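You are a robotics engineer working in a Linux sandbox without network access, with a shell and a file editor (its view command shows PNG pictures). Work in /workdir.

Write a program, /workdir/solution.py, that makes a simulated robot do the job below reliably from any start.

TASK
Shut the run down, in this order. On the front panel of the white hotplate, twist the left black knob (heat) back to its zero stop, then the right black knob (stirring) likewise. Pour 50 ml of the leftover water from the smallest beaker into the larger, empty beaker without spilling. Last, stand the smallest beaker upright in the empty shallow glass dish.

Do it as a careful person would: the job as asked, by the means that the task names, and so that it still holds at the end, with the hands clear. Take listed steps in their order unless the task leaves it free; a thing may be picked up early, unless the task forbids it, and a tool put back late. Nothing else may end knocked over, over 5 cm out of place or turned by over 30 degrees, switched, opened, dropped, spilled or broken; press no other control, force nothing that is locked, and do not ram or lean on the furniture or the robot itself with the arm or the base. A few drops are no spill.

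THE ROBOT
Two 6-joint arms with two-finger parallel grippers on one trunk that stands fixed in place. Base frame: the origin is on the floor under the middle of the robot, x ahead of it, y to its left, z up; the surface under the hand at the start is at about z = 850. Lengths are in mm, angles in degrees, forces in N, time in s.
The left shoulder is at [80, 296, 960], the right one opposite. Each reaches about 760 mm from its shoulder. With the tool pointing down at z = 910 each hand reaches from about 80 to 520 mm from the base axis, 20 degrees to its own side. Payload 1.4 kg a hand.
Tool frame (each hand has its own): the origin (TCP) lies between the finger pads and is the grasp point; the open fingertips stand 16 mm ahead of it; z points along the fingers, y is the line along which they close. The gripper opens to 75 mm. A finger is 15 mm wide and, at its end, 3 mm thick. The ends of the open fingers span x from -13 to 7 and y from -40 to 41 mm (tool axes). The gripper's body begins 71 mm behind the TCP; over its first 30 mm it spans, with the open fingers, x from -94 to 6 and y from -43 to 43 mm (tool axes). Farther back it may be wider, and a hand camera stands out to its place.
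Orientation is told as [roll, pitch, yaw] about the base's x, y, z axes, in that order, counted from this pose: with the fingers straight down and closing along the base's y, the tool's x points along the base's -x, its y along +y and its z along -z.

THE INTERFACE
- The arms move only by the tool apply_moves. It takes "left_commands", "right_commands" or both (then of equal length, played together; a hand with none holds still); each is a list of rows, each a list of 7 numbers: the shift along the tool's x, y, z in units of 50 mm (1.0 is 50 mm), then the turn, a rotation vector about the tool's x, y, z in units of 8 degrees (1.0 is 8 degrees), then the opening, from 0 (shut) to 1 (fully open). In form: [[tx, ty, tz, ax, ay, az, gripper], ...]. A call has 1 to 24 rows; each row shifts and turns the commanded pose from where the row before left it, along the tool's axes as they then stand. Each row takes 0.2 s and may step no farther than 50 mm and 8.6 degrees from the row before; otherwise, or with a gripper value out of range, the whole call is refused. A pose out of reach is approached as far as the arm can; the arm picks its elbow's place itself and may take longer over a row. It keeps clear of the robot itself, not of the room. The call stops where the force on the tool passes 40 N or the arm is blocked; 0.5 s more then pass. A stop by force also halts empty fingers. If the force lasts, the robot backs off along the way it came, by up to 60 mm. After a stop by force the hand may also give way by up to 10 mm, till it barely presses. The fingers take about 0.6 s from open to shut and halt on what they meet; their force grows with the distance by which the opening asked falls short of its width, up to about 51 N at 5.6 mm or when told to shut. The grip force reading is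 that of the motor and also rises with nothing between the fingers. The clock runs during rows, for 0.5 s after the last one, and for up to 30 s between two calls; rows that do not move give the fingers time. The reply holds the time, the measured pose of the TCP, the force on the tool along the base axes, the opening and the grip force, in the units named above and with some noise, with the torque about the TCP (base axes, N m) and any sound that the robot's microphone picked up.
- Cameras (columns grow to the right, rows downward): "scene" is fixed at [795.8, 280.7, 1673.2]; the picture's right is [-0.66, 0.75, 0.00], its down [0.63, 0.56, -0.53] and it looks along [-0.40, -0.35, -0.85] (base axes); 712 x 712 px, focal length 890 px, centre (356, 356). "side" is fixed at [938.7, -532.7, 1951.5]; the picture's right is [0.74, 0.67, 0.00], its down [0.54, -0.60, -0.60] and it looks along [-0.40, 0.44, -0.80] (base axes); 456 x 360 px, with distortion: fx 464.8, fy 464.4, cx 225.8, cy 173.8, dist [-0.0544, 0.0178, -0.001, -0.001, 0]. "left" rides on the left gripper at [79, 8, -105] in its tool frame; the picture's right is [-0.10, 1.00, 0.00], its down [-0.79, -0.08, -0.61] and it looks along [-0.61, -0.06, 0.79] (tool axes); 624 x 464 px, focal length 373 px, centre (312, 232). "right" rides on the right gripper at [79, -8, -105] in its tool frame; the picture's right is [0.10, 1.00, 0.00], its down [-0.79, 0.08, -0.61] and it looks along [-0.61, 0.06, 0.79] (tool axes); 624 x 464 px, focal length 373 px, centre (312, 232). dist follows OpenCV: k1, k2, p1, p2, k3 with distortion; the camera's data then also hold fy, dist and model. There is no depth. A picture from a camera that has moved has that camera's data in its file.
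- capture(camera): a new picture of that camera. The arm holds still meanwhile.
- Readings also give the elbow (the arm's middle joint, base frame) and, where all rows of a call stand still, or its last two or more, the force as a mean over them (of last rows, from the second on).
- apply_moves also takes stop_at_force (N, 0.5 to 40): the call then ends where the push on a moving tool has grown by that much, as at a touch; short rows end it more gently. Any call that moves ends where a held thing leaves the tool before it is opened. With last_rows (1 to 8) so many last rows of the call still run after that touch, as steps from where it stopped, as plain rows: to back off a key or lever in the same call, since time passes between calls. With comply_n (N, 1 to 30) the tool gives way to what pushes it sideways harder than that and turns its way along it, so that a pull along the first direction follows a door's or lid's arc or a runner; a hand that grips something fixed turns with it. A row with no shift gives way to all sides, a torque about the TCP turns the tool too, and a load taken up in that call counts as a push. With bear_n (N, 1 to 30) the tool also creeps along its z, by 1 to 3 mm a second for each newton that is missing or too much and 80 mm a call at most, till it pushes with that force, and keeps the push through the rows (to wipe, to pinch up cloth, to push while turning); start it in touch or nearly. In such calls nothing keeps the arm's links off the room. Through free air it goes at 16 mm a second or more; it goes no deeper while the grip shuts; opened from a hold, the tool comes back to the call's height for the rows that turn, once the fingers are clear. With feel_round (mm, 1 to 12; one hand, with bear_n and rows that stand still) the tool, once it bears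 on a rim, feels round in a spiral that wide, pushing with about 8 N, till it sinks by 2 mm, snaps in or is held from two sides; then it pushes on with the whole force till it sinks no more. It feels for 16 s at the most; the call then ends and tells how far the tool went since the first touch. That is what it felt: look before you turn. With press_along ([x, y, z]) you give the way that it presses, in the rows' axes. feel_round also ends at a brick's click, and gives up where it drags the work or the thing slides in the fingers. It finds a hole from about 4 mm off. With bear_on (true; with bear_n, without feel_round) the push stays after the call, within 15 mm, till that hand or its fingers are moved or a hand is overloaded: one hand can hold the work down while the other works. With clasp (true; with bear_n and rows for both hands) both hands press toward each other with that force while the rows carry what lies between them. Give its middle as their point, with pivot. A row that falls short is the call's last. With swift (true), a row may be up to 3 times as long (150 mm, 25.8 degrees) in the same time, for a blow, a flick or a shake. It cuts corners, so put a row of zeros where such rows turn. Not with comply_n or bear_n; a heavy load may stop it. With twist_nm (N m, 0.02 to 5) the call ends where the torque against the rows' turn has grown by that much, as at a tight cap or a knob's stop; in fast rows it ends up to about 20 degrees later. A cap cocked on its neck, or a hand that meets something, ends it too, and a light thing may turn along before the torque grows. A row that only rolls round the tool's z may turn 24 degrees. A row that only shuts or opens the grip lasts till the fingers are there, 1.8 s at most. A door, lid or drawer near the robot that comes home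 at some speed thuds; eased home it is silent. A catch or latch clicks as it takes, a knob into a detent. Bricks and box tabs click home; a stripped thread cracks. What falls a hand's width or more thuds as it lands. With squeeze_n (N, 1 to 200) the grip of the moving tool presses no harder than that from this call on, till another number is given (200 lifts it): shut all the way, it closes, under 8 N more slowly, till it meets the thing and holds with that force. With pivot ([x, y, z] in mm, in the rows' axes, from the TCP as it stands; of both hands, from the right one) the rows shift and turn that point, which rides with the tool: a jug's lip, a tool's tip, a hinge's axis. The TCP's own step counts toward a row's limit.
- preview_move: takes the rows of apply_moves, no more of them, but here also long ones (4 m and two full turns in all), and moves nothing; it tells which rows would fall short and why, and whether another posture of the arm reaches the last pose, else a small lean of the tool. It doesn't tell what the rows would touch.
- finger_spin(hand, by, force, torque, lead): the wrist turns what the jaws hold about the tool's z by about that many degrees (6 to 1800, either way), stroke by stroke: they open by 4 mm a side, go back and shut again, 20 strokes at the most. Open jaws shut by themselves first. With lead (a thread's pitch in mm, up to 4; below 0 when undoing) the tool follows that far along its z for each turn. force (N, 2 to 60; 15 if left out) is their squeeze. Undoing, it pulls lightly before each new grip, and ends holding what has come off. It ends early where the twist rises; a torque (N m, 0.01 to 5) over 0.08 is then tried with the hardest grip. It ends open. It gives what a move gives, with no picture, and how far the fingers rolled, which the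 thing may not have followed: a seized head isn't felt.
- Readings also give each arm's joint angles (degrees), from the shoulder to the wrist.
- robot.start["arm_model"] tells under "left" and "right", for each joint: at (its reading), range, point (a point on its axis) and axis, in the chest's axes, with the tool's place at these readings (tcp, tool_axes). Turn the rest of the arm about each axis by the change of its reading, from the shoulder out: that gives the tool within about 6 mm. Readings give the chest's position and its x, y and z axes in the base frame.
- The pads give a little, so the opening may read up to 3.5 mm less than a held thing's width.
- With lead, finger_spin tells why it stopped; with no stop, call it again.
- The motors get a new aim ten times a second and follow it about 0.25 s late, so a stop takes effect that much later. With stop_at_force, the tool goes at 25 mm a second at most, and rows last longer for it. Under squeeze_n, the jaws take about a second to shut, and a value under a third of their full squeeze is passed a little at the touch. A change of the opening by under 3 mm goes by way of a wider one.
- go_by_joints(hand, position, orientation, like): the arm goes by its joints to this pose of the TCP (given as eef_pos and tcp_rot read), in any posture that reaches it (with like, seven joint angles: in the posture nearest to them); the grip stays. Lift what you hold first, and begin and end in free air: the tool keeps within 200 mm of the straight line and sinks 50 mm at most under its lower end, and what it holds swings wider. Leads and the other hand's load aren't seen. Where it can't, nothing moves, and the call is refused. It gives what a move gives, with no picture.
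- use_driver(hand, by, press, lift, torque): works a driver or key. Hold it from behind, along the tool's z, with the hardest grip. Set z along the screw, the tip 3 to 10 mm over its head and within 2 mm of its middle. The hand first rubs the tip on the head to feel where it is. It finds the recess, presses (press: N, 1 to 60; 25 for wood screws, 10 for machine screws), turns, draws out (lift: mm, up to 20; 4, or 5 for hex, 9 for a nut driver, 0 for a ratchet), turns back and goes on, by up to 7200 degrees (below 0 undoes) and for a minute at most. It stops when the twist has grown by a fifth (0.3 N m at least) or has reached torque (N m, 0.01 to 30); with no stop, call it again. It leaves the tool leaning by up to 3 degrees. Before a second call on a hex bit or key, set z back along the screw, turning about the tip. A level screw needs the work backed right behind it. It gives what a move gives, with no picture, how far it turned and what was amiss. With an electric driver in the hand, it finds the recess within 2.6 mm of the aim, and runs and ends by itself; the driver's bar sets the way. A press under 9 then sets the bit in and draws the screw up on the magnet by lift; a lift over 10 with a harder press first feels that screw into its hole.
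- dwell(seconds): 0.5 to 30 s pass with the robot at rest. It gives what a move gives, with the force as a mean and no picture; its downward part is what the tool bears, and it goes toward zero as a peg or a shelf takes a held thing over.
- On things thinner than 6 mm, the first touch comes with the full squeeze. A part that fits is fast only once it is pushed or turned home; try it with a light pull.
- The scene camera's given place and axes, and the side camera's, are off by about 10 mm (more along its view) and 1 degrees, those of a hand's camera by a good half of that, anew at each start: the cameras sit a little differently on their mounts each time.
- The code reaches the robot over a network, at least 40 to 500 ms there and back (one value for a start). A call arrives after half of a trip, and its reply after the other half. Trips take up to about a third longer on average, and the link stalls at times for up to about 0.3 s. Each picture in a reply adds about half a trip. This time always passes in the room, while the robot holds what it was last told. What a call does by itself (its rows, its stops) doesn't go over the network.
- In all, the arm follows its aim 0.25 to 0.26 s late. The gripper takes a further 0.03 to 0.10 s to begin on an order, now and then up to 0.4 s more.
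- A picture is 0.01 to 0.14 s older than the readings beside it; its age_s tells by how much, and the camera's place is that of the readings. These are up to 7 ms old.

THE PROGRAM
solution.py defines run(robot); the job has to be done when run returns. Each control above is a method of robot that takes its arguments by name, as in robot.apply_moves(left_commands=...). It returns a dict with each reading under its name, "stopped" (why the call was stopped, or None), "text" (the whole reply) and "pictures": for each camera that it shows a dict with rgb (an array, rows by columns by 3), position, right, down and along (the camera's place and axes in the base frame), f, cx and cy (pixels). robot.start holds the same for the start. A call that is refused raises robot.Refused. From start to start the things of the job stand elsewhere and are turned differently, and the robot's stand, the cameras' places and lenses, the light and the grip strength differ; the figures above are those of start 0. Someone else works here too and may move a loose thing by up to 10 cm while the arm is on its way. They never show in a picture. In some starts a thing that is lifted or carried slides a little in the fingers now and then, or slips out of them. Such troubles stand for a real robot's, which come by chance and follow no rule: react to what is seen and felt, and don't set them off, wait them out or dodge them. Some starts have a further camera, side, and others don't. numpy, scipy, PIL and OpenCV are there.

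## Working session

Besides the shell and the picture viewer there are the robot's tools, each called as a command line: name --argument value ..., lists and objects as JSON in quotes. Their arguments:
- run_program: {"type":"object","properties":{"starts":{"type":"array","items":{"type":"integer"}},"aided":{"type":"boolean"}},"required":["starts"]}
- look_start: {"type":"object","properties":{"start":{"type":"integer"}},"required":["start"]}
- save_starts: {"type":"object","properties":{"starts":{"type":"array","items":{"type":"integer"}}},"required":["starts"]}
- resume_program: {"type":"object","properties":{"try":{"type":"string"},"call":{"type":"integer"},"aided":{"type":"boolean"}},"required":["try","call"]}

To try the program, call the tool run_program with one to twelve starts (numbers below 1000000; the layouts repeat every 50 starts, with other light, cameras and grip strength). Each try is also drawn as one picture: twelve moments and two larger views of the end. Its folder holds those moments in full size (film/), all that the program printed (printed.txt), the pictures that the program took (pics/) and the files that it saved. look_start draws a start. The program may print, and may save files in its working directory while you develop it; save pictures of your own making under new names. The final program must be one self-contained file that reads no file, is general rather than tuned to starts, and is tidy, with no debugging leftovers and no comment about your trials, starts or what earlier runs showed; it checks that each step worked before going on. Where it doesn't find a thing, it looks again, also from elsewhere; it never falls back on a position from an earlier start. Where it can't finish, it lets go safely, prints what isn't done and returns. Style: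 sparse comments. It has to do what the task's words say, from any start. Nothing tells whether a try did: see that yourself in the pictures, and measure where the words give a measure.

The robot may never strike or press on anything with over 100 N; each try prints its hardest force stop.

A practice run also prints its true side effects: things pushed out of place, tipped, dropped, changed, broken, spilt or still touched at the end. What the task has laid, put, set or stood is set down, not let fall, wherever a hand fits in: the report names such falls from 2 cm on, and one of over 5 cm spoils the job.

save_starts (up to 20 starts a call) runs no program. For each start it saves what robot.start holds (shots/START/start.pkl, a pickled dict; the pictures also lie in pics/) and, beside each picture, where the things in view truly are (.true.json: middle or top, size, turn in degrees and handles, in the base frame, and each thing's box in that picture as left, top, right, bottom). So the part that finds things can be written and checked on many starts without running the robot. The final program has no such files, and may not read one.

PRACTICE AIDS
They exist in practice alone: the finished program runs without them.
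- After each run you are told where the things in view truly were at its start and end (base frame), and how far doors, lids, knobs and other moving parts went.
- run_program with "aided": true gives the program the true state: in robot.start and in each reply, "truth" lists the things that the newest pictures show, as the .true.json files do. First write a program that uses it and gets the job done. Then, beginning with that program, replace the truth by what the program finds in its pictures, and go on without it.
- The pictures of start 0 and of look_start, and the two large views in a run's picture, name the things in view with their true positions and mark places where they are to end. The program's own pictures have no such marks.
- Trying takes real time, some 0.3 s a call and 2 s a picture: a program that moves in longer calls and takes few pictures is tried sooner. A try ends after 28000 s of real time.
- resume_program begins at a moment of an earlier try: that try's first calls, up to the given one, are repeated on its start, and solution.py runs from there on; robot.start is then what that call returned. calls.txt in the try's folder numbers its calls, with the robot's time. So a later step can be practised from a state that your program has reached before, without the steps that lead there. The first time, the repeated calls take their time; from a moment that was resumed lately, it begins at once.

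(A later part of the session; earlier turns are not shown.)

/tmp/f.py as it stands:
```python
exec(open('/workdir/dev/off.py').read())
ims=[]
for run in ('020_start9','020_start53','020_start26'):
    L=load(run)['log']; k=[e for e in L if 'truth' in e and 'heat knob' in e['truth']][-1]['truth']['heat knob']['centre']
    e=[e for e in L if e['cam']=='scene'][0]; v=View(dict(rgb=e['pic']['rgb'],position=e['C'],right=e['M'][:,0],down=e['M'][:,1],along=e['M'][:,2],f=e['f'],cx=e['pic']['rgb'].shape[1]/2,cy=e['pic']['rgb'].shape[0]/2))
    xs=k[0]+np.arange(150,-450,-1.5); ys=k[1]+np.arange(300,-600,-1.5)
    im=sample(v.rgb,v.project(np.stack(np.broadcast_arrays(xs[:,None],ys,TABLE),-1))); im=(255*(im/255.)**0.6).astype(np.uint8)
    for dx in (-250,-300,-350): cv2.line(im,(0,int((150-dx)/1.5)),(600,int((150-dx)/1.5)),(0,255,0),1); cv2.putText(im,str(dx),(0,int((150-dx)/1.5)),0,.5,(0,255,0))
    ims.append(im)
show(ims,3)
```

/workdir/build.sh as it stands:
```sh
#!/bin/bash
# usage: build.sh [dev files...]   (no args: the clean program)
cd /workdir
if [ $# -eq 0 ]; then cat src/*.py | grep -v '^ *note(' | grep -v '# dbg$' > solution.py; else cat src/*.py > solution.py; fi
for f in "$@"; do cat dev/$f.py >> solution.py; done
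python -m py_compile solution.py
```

```bash
cd /workdir && cat src/h_beaker.py src/i_run.py; cat dev/sum.sh dev/ed.py; wc -l dev/hooks.py
```

```text
POUR = 50.
CARRY = 40.    # height of the beaker's foot when it is carried
HOLDS = (Hold(41), 0), (Hold(36), 1), (Hold(47), 3), (Hold(32, (6, 0, -47)), 6), (Hold(55), 8)    # with their drawbacks
WAYS = 45, -45, 55, -55, 63, -63, 70, -70    # where on the rim the water may leave, from straight ahead
STATIONS = (80, 60), (55, 0), (0, 0)    # back and up from the grasp


class Beaker:
    """Picks up the small beaker, pours from it and sets it down."""

    def __init__(self, bench):
        self.bench, self.room, self.hands = bench, bench.room, bench.hands
        self.at_first = self.water = None

    @staticmethod
    def stand_pose(hold, spot, heading, back=0., up=0.):
        return hold.tool(np.r_[spot, TABLE + up] - toward(heading) * back, turn(UP, heading))

    def merit(self, hand, P, R, width, held, skip):
        gap, margin = self.room.clearance(hand, P, R, width, held, skip)
        tight = np.maximum(8 - gap, 0) + 2 * np.maximum(4 - margin, 0)
        return np.where((gap > 3) & (margin > 1), np.minimum(gap, 30) + 2 * np.minimum(margin, 12) - 8 * tight, -np.inf)

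    def plan_stand(self, hand, hold, spot, skip=(SMALL,)):
        """Merit and heading of the best way to take or leave the beaker at this spot."""
        turns = span(75, 5.)
        headings = bearing(spot - hand.kin.foot[:2]) + turns
        merit = np.min([self.merit(hand, *self.stand_pose(hold, spot, headings, *station), OPEN, None, skip)
                        for station in STATIONS + ((0, CARRY),)], 0) - 0.12 * abs(turns)
        return merit.max(), headings[np.argmax(merit)]

    def plan_dish(self, hand, hold):
        return self.plan_stand(hand, hold, self.room.spot[DISH], (SMALL, DISH))

    def pour_poses(self, hold, heading, way, tilts):
        """Poses that tilt the beaker toward heading + way, with its lip over the larger one before the water comes."""
        early = max(brim_tilt(self.at_first or 72) - 10, 5)
        over, aside = 12 + (abs(way) - 45) / 10, (abs(way) - 45) / 3
        tilt, late = np.radians(tilts), np.radians(np.maximum(tilts, early))
        lift = np.minimum(33 / np.tan(late) + over / np.sin(late), SMALL.height * np.cos(late) + over + 2)
        gap = np.interp(tilts, [0, early], [22, over])
        short = np.where(tilts < early, np.maximum(38 + gap / np.cos(tilt) - lift * np.tan(tilt), 5), 5)
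        out = toward(heading + way)
        middle = np.r_[self.room.spot[LARGE], TABLE + LARGE.height] + toward(heading + way + 90 * np.sign(way)) * aside
        lip = middle - out * short[..., None] + UP * lift[..., None]
        tipped = turn(np.cross(UP, out), tilts)
        return hold.tool(lip - tipped @ (out * 27 + UP * SMALL.height), tipped @ turn(UP, heading))

    def plan_pour(self, hand, hold):
        """Merit, heading and way of the best pour."""
        tilts = np.linspace(0, brim_tilt((self.at_first or 70) - POUR) + 5, 7)
        options = [(-np.inf, None, None)]
        for way in [way for way in WAYS if hold.stream_gap(way) > 3 and not hold.by_rim]:
            drawback = 0.4 * (abs(way) - 45) + 3 * max(10 - hold.stream_gap(way), 0)
            for off in span(70, 10.):
                heading = bearing(self.room.spot[LARGE] - hand.kin.foot[:2]) + off
                poses = self.pour_poses(hold, heading, way, tilts)
                if self.room.clearance(hand, *poses, 54, None, [SMALL])[0].min() > 6:
                    merit = self.merit(hand, *poses, 54, hold, [SMALL, LARGE]).min()
                    options.append((merit - 0.1 * abs(off + way / 2) - drawback, heading, way))
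        return best(options)

    def holder(self):
        return next((hand for hand in self.hands if hand.held), None)

    def fetch(self, use, *later):
        """Get the beaker into a hand that can put it to this use, by way of the other hand if need be."""
        for _ in range(6):
            holder = self.holder()
            if holder and use(holder, holder.held)[0] > -np.inf:
                self.bench.make_way(holder)
                return holder
            grips = [(use(hand, hold)[0] - drawback, hand, hold) for hand in self.hands for hold, drawback in HOLDS]
            merit, *taker = best(grips)
            note('taker', merit, *taker)
            if merit == -np.inf:
                break
            if holder:
                self.put_aside(holder, *taker)
                continue
            options = []
            for worth, hand, hold in grips:
                ease, heading = self.plan_stand(hand, hold, self.room.spot[SMALL])
                worth = max(worth, merit - 70) + sum(0.6 * max(step(hand, hold)[0], 10) for step in later)
                options.append((ease + worth, hand, hold, heading))
            merit, *grasp = best(options)
            note('pick', merit, *grasp)
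            if merit == -np.inf:
                break
            self.pick(*grasp)
        raise Trouble('the small beaker cannot be taken to where it is needed')

    def put_aside(self, hand, taker, hold):
        """Stand the beaker on a free place from which the taker can get it with this hold."""
        self.bench.make_way(hand)
        spots = mesh(np.arange(340, 620, 25.), span(350, 25.))
        options = [(-np.inf, None, None)]
        for spot, room in zip(spots, np.minimum(self.room.space(spots, SMALL) - 27, self.room.inland(spots) - 50)):
            if room > 15:
                merit, heading = self.plan_stand(hand, hand.held, spot)
                merit = min(merit, self.plan_stand(taker, hold, spot)[0])
                options.append((merit + 0.3 * min(room, 60) - norm(spot - hand.pose[0][:2]) / 25, spot, heading))
        merit, spot, heading = best(options)
        note('relay', merit, spot, heading)
        if merit == -np.inf:
            raise Trouble('there is no free place for the small beaker')
        self.bench.travel(hand, *self.stand_pose(hand.held, spot, heading, 0, CARRY))
        self.bench.see(hand)
        self.set_down(hand, spot, heading)

    def pick(self, hand, hold, heading):
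        bench, room = self.bench, self.room
        bench.make_way(hand)
        for back, up in STATIONS:
            pose = self.stand_pose(hold, room.spot[SMALL], heading, back, up)
            (bench.travel if up else bench.creep)(hand, *pose)
            bench.see(hand, SMALL)
        pose = self.stand_pose(hold, room.spot[SMALL], heading)
        bench.check(hand, hand.settle(*pose, within=4.5))
        hand.jaws(0, 48)
        note('closed', hand.width)
        if not 47 < hand.width < 58:
            hand.jaws(OPEN)
            bench.lost = True
            raise Again('the fingers missed the beaker')
        spot = room.spot.pop(SMALL)
        p, R = hand.pose
        ahead = np.clip((spot - p[:2]) @ toward(heading)[:2], *(hold.offset[0] + np.array([-4, 4])))
        hand.held, hand.weight = Hold(np.degrees(np.arcsin(-R[2, 2])), (ahead, 0, TABLE - p[2])), 1.3
        hand.loosen(3)
        bench.check(hand, hand.line(p + UP * CARRY, R, speed=40))
        bench.see(hand)

    def set_down(self, hand, spot, heading):
        bench = self.bench
        bench.creep(hand, *self.stand_pose(hand.held, spot, heading, 0, CARRY))
        p, R = self.stand_pose(hand.held, spot, heading, 0, self.room.floor(SMALL, spot))
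        for depth in (2, 7, 12):
            before = hand.pose[0][2]
            bench.check(hand, hand.line(p - depth * UP, R, speed=20, learn=0))
            note('down', hand.pose[0] - p, hand.force)
            if not p[2] + 1.5 < hand.pose[0][2] < before - 0.7:
                break
        self.room.spot[SMALL] = spot + (hand.pose[0] - p)[:2]
        hand.held, hand.weight = None, 0.
        if depth > 2:
            hand.follow(*(part[None] for part in hand.pose), learn=0)
        hand.jaws(OPEN)
        hand.loosen(3)
        p, R = hand.pose
        for back, up in ((55, 20), STATIONS[0]):
            bench.check(hand, hand.line(p - toward(heading) * back + UP * up, R, speed=60))
        bench.see(hand, SMALL)

    def gauge(self, views, low, high):
        """The water in the held beaker, known to lie between low and high."""
        levels = np.arange(low, high, 0.25) / ML_PER_MM + FLOOR
        score = np.mean([hold.level_scores(view, levels) for view, hold in views], 0)
        note('level', levels, score)
        return (levels[np.argmax(score)] - FLOOR) * ML_PER_MM if score.max() > 0.3 else None

    def poured_enough(self):
        return self.at_first and self.at_first - self.water > POUR - 4

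    def pour(self):
        """Pour in two goes. The first shows how many degrees early the water runs, as it does near the spout."""
        bench, views = self.bench, []
        if self.poured_enough():
            return
        hand = self.fetch(self.plan_pour, self.plan_dish)
        _, heading, way = self.plan_pour(hand, hand.held)
        note('pour', hand, heading, way)
        for back, up in ((70, 25), (0, 0)):
            p, R = (a[0] for a in self.pour_poses(hand.held, heading, way, np.zeros(1)))
            bench.travel(hand, p - toward(heading) * back + UP * up, R)
            hand.wait(1.5)
            views.append((bench.see(hand), hand.held))
        if self.water == self.at_first:
            self.at_first = self.water = self.gauge(views, POUR + 5, 100)
        else:
            self.water = self.gauge(views, self.water - 12, self.water + 4) or self.water
        if not self.at_first:
            raise Again('the water level does not show')
        rest, lead, doubt = self.at_first - POUR, 0., 13
        for go in range(4):
            if self.poured_enough():
                return
            goal = rest + 22 if go == 0 and self.water > rest + 35 else rest
            tilt = self.tip(hand, heading, way, brim_tilt(goal) - lead)
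            hand.wait(3)
            self.water = brim_volume(tilt + lead)
            self.water = self.gauge([(bench.see(hand), hand.held)], self.water - doubt, self.water + 6) or self.water
            lead, doubt = brim_tilt(self.water) - tilt, 6
            note('poured', self.at_first - self.water, lead)
        raise Trouble('the water does not run as it should')

    def tip(self, hand, heading, way, goal):
        """Tilt to the goal and back, briskly, since a slow stream creeps down the outside. Returns the tilt reached."""
        bench = self.bench

        def tilt():
            return np.degrees(np.arccos((hand.pose[1] @ hand.held.axes)[2, 2]))

        def sweep(end, rate):
            poses = self.pour_poses(hand.held, heading, way, np.linspace(tilt(), end, 20)[1:])
            bench.check(hand, hand.glide(*poses, rate=rate))
            note('tilt', end, tilt())

        try:
            sweep(brim_tilt(self.at_first) - 10, 15)
            bench.see(hand, LARGE)
            sweep(goal, 24)
            hand.wait(2)
            bench.see(hand)
            return tilt()
        finally:
            if hand.held:
                self.water = min(self.water, brim_volume(tilt()))
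                sweep(0, 20)

    def stand_in_dish(self):
        bench, room = self.bench, self.room
        if self.holder() or not room.floor(SMALL, room.spot[SMALL]):
            hand = self.fetch(self.plan_dish)
            heading = self.plan_dish(hand, hand.held)[1]
            for back, up in ((80, 60), (0, CARRY)):
                bench.travel(hand, *self.stand_pose(hand.held, room.spot[DISH], heading, back, up))
                bench.see(hand, DISH)
            self.set_down(hand, room.spot[DISH], heading)
        if not room.floor(SMALL, room.spot[SMALL]):
            raise Again('the small beaker is not in the dish')


def attempt(bench, step, *arguments):
    for _ in range(8):
        try:
            if bench.lost:
                bench.survey()
            return step(*arguments)
        except Again as change:
            print(f'Starting the step over: {change}.')
            bench.draw_back()
    raise Trouble('it had to start over too often')


def finish(bench, beaker):
    """Set down what is still held and take the hands out of the way."""
    for _ in range(4):
        try:
            bench.draw_back()
            holder = beaker.holder()
            if holder:
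                beaker.put_aside(holder, holder, holder.held)
            for hand in bench.hands:
                bench.park(hand)
            return
        except Again as change:
            print(f'Clearing the hands anew: {change}.')


def run(robot):
    bench = Bench(robot)
    knobs, beaker = Knobs(bench), Beaker(bench)
    steps = {'turn the heat to zero': (knobs.zero, 'heat'), 'turn the stirring to zero': (knobs.zero, 'stirring'),
             'pour the water': (beaker.pour,), 'stand the beaker in the dish': (beaker.stand_in_dish,)}
    try:
        bench.prepare()
        for name in list(steps):
            bench.lost |= name == 'pour the water'
            attempt(bench, *steps[name])
            del steps[name]
        print(f'Done, with about {beaker.at_first - beaker.water:.0f} ml poured.')
    except (Trouble, robot.Refused) as trouble:
        print(f'Stopped: {trouble}. Not done: {", ".join(steps)}.')
    try:
        finish(bench, beaker)
    except (Trouble, robot.Refused) as trouble:
        print(f'The hands could not be cleared: {trouble}.')
#!/bin/bash
# summary of a batch's traces
for d in /workdir/runs/$1*; do echo "== $(basename $d)"; grep -E "^  (pour |pick|relay|poured|STOP|SOUND|TRUTH MOVED (med|pet))|Traceback|Error" $d/trace.txt | cut -c1-110 | tr -s ' ' | tr '\n' ';'; echo; done
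def edit(p, *pairs):
    s=open(p).read()
    for a,b in pairs:
        assert s.count(a)==1,(p,a,s.count(a))
        s=s.replace(a,b)
    open(p,'w').write(s)
98 dev/hooks.py
```

```bash
cd /workdir && ./build.sh hooks && cat dev/hooks.py
```

```text
import pickle, traceback
LOG = []
np.set_printoptions(precision=1, suppress=True, linewidth=200)
TAG = ['']
OUT = open('trace.txt', 'w')
def P(*a): print(*a, file=OUT, flush=True)
_print = print
def print(*a, **k):
    _print(*a, **k)
    if 'file' not in k: _print(*a, file=OUT, flush=True)
_look, _capture, _send = Hand.look, Hand.capture, Hand.send
TRUTH = {}
NAMES = {SMALL: 'small beaker', LARGE: 'medium beaker', DISH: 'petri dish'}
class Spy:
    def __init__(self, robot):
        self._r = robot; self.start = robot.start; self.Refused = robot.Refused; self.n = 0; self.clock = 0
        self.note(robot.start)
    def note(self, r):
        for t in r.get('truth') or []:
            old = TRUTH.get(t['name'])
            if old and t['name'] in ('medium beaker', 'petri dish', 'small beaker') and norm(np.subtract(old['centre'], t['centre'])) > 3 and (t['name'] != 'small beaker' or max(old['centre'][2], t['centre'][2]) < 888):
                P('  TRUTH MOVED', t['name'], old['centre'], t['centre'], 'call', self.n)
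            TRUTH[t['name']] = t
        self.clock = r.get('clock', self.clock)
        self.last = r
        for p in (r.get('pictures') or {}).values(): self.pic = p
        snd = [l for l in r['text'].split('\n') if 'sound' in l or 'heard' in l]
        if snd: P('  SOUND', self.n, snd)
        return r
    def __getattr__(self, k):
        f = getattr(self._r, k)
        def g(**kw):
            self.n += 1
            return self.note(f(**kw))
        return g
def capture(self):
    v = _capture(self)
    LOG.append(dict(tag=TAG[0], cam=self.name, pic=self.robot.pic, q=self.q, width=self.width, p=self.pose[0], truth=dict(TRUTH), call=self.robot.n, clock=self.robot.clock))
    v.index = len(LOG) - 1
    return v
def look(self):
    before = self.camera
    v = _look(self)
    LOG[v.index].update(C=v.C, M=v.M, tool=v.tool, sure=v.sure, free=np.packbits(v.free > 0.5), mount=self.mount, error=self.error.copy())
    if self.held: LOG[v.index].update(held=(self.held.dip, self.held.offset, self.held.roll), free_hand=np.packbits(v.in_hand.free > 0.5))
    P(f'[{v.index}] c{self.robot.n} t{self.robot.clock:.0f} look {self.name} sure {v.sure} score {getattr(v, "lattice_score", 0):.0f} jump', self.camera[0] - before[0], rotvec(self.camera[1] @ before[1].T), 'tcp', v.tool[0])
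    return v
def send(self, poses, **kw):
    ok = _send(self, poses, **kw)
    if not ok: print('  STOP', self.name, self.robot.n, self.robot.last['stopped'], [l for l in self.robot.last['text'].split('\n') if 'reach' in l], self.pose[0], self.force)
    P(f'      c{self.robot.n} t{self.robot.clock:.1f} {self.name} rows {len(poses)} p', self.pose[0], 'qerr', np.round(self.goal - self.q, 1), 'bias', self.bias, 'way', self.way.astype(int), 'F', self.force, 'w', self.width)
    return ok
Hand.look, Hand.capture, Hand.send = look, capture, send
def extra(robot, cam, tag=''):
    LOG.append(dict(tag=tag, cam=cam, pic=robot.capture(camera=cam)['pictures'][cam], truth=dict(TRUTH)))
def save(robot, **more):
    pickle.dump(dict(start=robot.start, log=LOG, **more), open('log.pkl', 'wb'))
def tr(name): return TRUTH.get(name, {})
def fmt(x):
    if isinstance(x, Hold): return f'Hold({x.dip:.1f},{x.roll:.0f},{x.offset})'
    if isinstance(x, (float, np.floating)): return f'{x:.2f}'
    return getattr(x, 'name', x)
def note(kind, *a):
    if kind in ('survey', 'track', 'search'):
        g, spot, c, seen = a[:4]
        t = tr(NAMES[g]).get('centre')
        if seen > 0.05 or a[4:] == (True,): P(f'  {kind} {g.name} {spot} c {c:.2f} seen {seen:.2f}', '' if t is None else f'err {spot - t[:2]}', 'TARGET' if a[4:] == (True,) else '')
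    elif kind == 'panel':
        p = a[0]; t = tr('heat knob').get('pivot')
        P('  panel', None if p is None else (p.origin, round(float(p.heading), 1), None if t is None else p.origin - t + [0, 23, 0]), round(Panel.last_score, 2))
    elif kind == 'knob':
        P('  knob', *map(fmt, a), f'ridge {Panel.last_ridge:.2f}', 'true', tr('heat knob').get('now'), tr('stirring speed knob').get('now'))
    elif kind == 'hold':
        hold, fit, hand, view = a; p, R = hand.pose; t = tr('small beaker')
        c = p + R @ (hold.foot + hold.axes[:, 2] * 35.5)
        LOG[view.index]['refit'] = hold.dip, hold.offset, hold.roll
        P('  hold', fmt(hold), fmt(fit), 'centre', c, 'tilt', fmt(np.degrees(np.arccos((R @ hold.axes)[2, 2]))), *(('err', c - t['centre'], 'true tilt', t.get('tilt')) if t else ()))
    elif kind == 'scene':
        LOG.append(dict(tag='watch', cam='scene', pic=dict(rgb=a[0].rgb), C=a[0].C, M=a[0].M, f=a[0].f, free=np.packbits(a[0].free > 0.5), truth=dict(TRUTH), spots={g.name: s for g, s in a[1].items()}))
        OUT.write(f'[{len(LOG) - 1}] scene\n')
    elif kind == 'rest':
        if a[0] > 1.5: P('  rest', fmt(a[0]))
    elif kind == 'refit':
        if a[3] > a[1] + 0.06: P('  refit', *map(fmt, a))
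    elif kind == 'level':
        lv, sc = a; pk = [i for i in range(len(sc)) if sc[i] == sc[max(i - 6, 0):i + 7].max()]
        P('  level', [(round(float((lv[i] - FLOOR) * ML_PER_MM), 1), round(float(sc[i]), 2)) for i in sorted(pk, key=lambda i: -sc[i])[:4]])
    else:
        P('  ' + kind, *map(fmt, a))
_run = run
def run(robot):
    robot = Spy(robot)
    try: main(robot)
    except Exception: print(traceback.format_exc())
    save(robot)
main = _run
```

run_program --starts '[234,205]' --aided true

```text
start 234: the program ran to its end; ended at 261 s after 139 calls; force stops 0; side effects: none; picture: runs/026_start234/film.png
truly, at the start (base frame, mm): heat knob middle [664.0, 188.0, 922.0], turned to 90.0 degrees (shut 0.0, open 280.0); stirring speed knob middle [664.0, 142.0, 922.0], turned to 90.0 degrees (shut 0.0, open 280.0); small beaker middle [552.0, -20.0, 886.0], turned 78.0 degrees; medium beaker middle [489.0, -129.0, 898.0], turned -162.0 degrees; petri dish middle [446.0, 12.0, 857.0], turned -61.0 degrees; red crocodile clip middle [621.0, -471.0, 855.0], turned 0.0 degrees; purge tube connector middle [732.0, 165.0, 1019.0], turned -90.0 degrees; hotplate stirrer middle [758.0, 165.0, 1051.0], turned -90.0 degrees; paper strip middle [798.0, -318.0, 850.0], its own corners [[768.0, -46.0, 850.0], [769.0, -590.0, 850.0], [827.0, -590.0, 850.0], [826.0, -46.0, 850.0]], 100% lying open; purge tube middle [765.0, 212.0, 1036.0]; cell stand middle [800.0, 168.0, 953.0], turned -90.0 degrees; glass cell middle [811.0, 158.0, 988.0], turned -90.0 degrees; cell cap middle [798.0, 165.0, 1024.0], turned -90.0 degrees
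truly, at the end (base frame, mm): heat knob middle [664.0, 188.0, 922.0], turned to 0.0 degrees (shut 0.0, open 280.0); stirring speed knob middle [664.0, 142.0, 922.0], turned to -0.0 degrees (shut 0.0, open 280.0); small beaker middle [441.0, 11.0, 890.0], turned 137.0 degrees; medium beaker middle [489.0, -129.0, 898.0], turned -162.0 degrees; petri dish middle [447.0, 13.0, 857.0], turned -61.0 degrees; red crocodile clip middle [621.0, -471.0, 855.0], turned 0.0 degrees; purge tube connector middle [732.0, 165.0, 1019.0], turned -90.0 degrees
truly, parts that move: heat knob turns from 0 (shut) to 280 (open) degrees: 90 at the start, -0 to 90 on the way, 0 at the end; stirring speed knob turns from 0 (shut) to 280 (open) degrees: 90 at the start, -0 to 90 on the way, -0 at the end; boss head clamp slides from -40 (shut) to 60 (open) mm: -20 at the start, -20 to -20 on the way, -20 at the end; clamp thumb screw turns from 0 (shut) to 180 (open) degrees: 0 at the start, 0 to 0 on the way, 0 at the end
Done, with about 50 ml poured.

start 205: the program ran to its end; ended at 267 s after 164 calls; force stops 0; side effects: none; picture: runs/026_start205/film.png
truly, at the start (base frame, mm): heat knob middle [714.0, 188.0, 922.0], turned to 90.0 degrees (shut 0.0, open 280.0); stirring speed knob middle [714.0, 142.0, 922.0], turned to 90.0 degrees (shut 0.0, open 280.0); small beaker middle [544.0, -1.0, 886.0], turned 129.0 degrees; medium beaker middle [613.0, -159.0, 898.0], turned 103.0 degrees; petri dish middle [514.0, 202.0, 857.0], turned 110.0 degrees; purge tube connector middle [782.0, 165.0, 1019.0], turned -90.0 degrees; hotplate stirrer middle [808.0, 165.0, 1051.0], turned -90.0 degrees
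truly, at the end (base frame, mm): heat knob middle [714.0, 188.0, 922.0], turned to 0.0 degrees (shut 0.0, open 280.0); stirring speed knob middle [714.0, 142.0, 922.0], turned to -0.0 degrees (shut 0.0, open 280.0); small beaker middle [512.0, 201.0, 890.0], turned 147.0 degrees; medium beaker middle [613.0, -159.0, 898.0], turned 103.0 degrees; petri dish middle [515.0, 203.0, 857.0], turned 110.0 degrees; red crocodile clip middle [671.0, -471.0, 855.0], turned 0.0 degrees
truly, parts that move: heat knob turns from 0 (shut) to 280 (open) degrees: 90 at the start, -0 to 90 on the way, 0 at the end; stirring speed knob turns from 0 (shut) to 280 (open) degrees: 90 at the start, -0 to 90 on the way, -0 at the end; boss head clamp slides from -40 (shut) to 60 (open) mm: -20 at the start, -20 to -20 on the way, -20 at the end; clamp thumb screw turns from 0 (shut) to 180 (open) degrees: 0 at the start, 0 to 0 on the way, 0 at the end
Done, with about 49 ml poured.
```

```bash
cd /workdir && dev/sum.sh 026; grep -nE "hold|refit|level|poured|Starting|pick|relay|closed|taker" runs/026_start234/trace.txt | cut -c1-200; echo; grep -nE "hold|refit|level|poured|Starting|pick|relay|closed|taker" runs/026_start205/trace.txt | cut -c1-200
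```

```text
== 026_start205
 pick 118.93 right Hold(36.0,0,[ 6. 0. -40.]) 31.75; pour right 34.41 55; poured 28.06 0.00; poured 49.45 -0.30;
== 026_start234
 pick 115.35 right Hold(47.0,0,[ 6. 0. -40.]) -15.59; pour right 51.53 45; poured 26.15 -0.60; poured 49.71 -0.75;
137:  taker 49.75 right Hold(41.0,0,[  6.   0. -40.])
138:  pick 115.35 right Hold(47.0,0,[  6.   0. -40.]) -15.59
168:  closed 52.30
171:  hold Hold(46.9,0,[  7.3   0.5 -41.8]) 0.65 centre [564.1 -17.9 922.7] tilt 0.48 err [12.1  1.1 -0.3] true tilt 0
182:  hold Hold(46.9,0,[  6.3   0.5 -41.8]) 0.47 centre [ 465.  -268.6 1006.7] tilt 0.26 err [11.   5.4 -0.3] true tilt 1
190:  hold Hold(46.9,0,[  6.3   0.  -41.5]) 0.43 centre [ 509.5 -216.   982. ] tilt 0.21 err [11.5  5.  -0. ] true tilt 1
193:  level [(67.0, 0.77), (74.5, 0.46), (55.8, 0.24), (86.2, -0.24)]
197:  hold Hold(46.9,0,[  5.8   1.  -41.8]) 0.66 centre [ 504.  -174.2  997.3] tilt 37.76 err [11.   5.8 -1.7] true tilt 37
203:  hold Hold(46.9,0,[  2.8   0.  -40.9]) 0.56 centre [ 502.6 -175.9  988.2] tilt 62.34 err [9.6 4.1 1.2] true tilt 61
209:  hold Hold(46.9,0,[  5.3   0.  -41.2]) 0.40 centre [ 509.2 -211.3  970.4] tilt 0.65 err [11.2  3.7  0.4] true tilt 1
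212:  level [(40.8, 0.72), (28.3, -0.08)]
213:  poured 26.15 -0.60
217:  hold Hold(46.9,0,[  5.8   0.5 -41.5]) 0.60 centre [ 505.  -175.5  997.4] tilt 37.85 err [11.   5.5 -0.6] true tilt 37
223:  hold Hold(46.9,0,[  2.8   0.5 -41.8]) 0.54 centre [ 502.3 -175.2  986.9] tilt 75.05 err [ 9.3  2.8 -0.1] true tilt 74
228:  refit Hold(46.9,0,[  5.8  -0.5 -41.5]) 0.39 Hold(49.9,-2,[  3.8   0.1 -40.7]) 0.51
229:  hold Hold(46.9,0,[  5.8  -0.5 -41.5]) 0.39 centre [ 510.6 -209.7  970.4] tilt 0.39 err [11.6  4.3 -0.6] true tilt 1
232:  level [(17.3, 0.67)]
233:  poured 49.71 -0.75
243:  hold Hold(46.9,0,[  6.8   0.  -41.5]) 0.48 centre [391.3 -36.9 945.1] tilt 0.33 err [12.3  4.1  0.1] true tilt 1
255:  hold Hold(46.9,0,[  6.3   0.  -41.5]) 0.52 centre [454.   15.1 927.1] tilt 0.11 err [12.   4.1  0.1] true tilt 1
271:Done, with about 50 ml poured.

169:  taker 44.25 right Hold(41.0,0,[  6.   0. -40.])
170:  pick 118.93 right Hold(36.0,0,[  6.   0. -40.]) 31.75
200:  closed 52.40
203:  hold Hold(35.8,0,[  6.7   0.5 -40.8]) 0.40 centre [547.3   3.8 923. ] tilt 0.68 err [ 3.3  2.8 -0. ] true tilt 0
219:  hold Hold(35.8,0,[  7.2  -0.5 -41.1]) 0.43 centre [ 552.  -280.  1013.8] tilt 0.65 err [ 4.   2.  -0.2] true tilt 1
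226:  hold Hold(35.8,0,[  7.7  -0.5 -40.5]) 0.41 centre [ 609.  -247.5  983.6] tilt 0.18 err [ 5.   2.5 -0.4] true tilt 1
228:  level [(68.0, 0.46), (97.0, -0.26), (85.5, -0.49), (80.8, -0.51)]
232:  hold Hold(35.8,0,[  6.2   0.5 -40.5]) 0.47 centre [ 607.1 -204.9 1001.5] tilt 37.59 err [ 3.1  3.1 -0.5] true tilt 38
237:  hold Hold(35.8,0,[  7.2   1.  -41.1]) 0.52 centre [ 613.1 -207.3  989.3] tilt 62.18 err [ 3.1  3.7 -1.7] true tilt 62
242:  hold Hold(35.8,0,[  5.2   1.5 -41.1]) 0.42 centre [ 610.8 -243.2  970.9] tilt 0.27 err [ 1.8  2.8 -0.1] true tilt 0
244:  level [(39.9, 0.79), (26.9, -0.19), (28.7, -0.19)]
245:  poured 28.06 0.00
249:  hold Hold(35.8,0,[  5.2   0.5 -41.1]) 0.46 centre [ 612.2 -207.8 1003.9] tilt 37.55 err [ 2.2  3.2 -0.1] true tilt 38
254:  hold Hold(35.8,0,[  4.2  -0.5 -40.2]) 0.50 centre [ 611.8 -204.4  991.4] tilt 73.83 err [1.8 2.6 1.4] true tilt 74
259:  hold Hold(35.8,0,[  6.7   0.5 -40.8]) 0.38 centre [ 613.5 -238.8  969.3] tilt 0.38 err [3.5 2.2 0.3] true tilt 0
261:  level [(18.5, 0.83), (12.0, 0.24), (23.8, 0.15)]
262:  poured 49.45 -0.30
280:  hold Hold(35.8,0,[  7.7  -0.5 -40.2]) 0.37 centre [463.8 140.9 946.7] tilt 0.81 err [4.8 3.9 0.7] true tilt 1
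291:  hold Hold(35.8,0,[  6.7  -1.  -40.8]) 0.33 centre [514.8 202.2 929.2] tilt 0.14 err [4.8 2.2 0.2] true tilt 1
306:Done, with about 49 ml poured.
```

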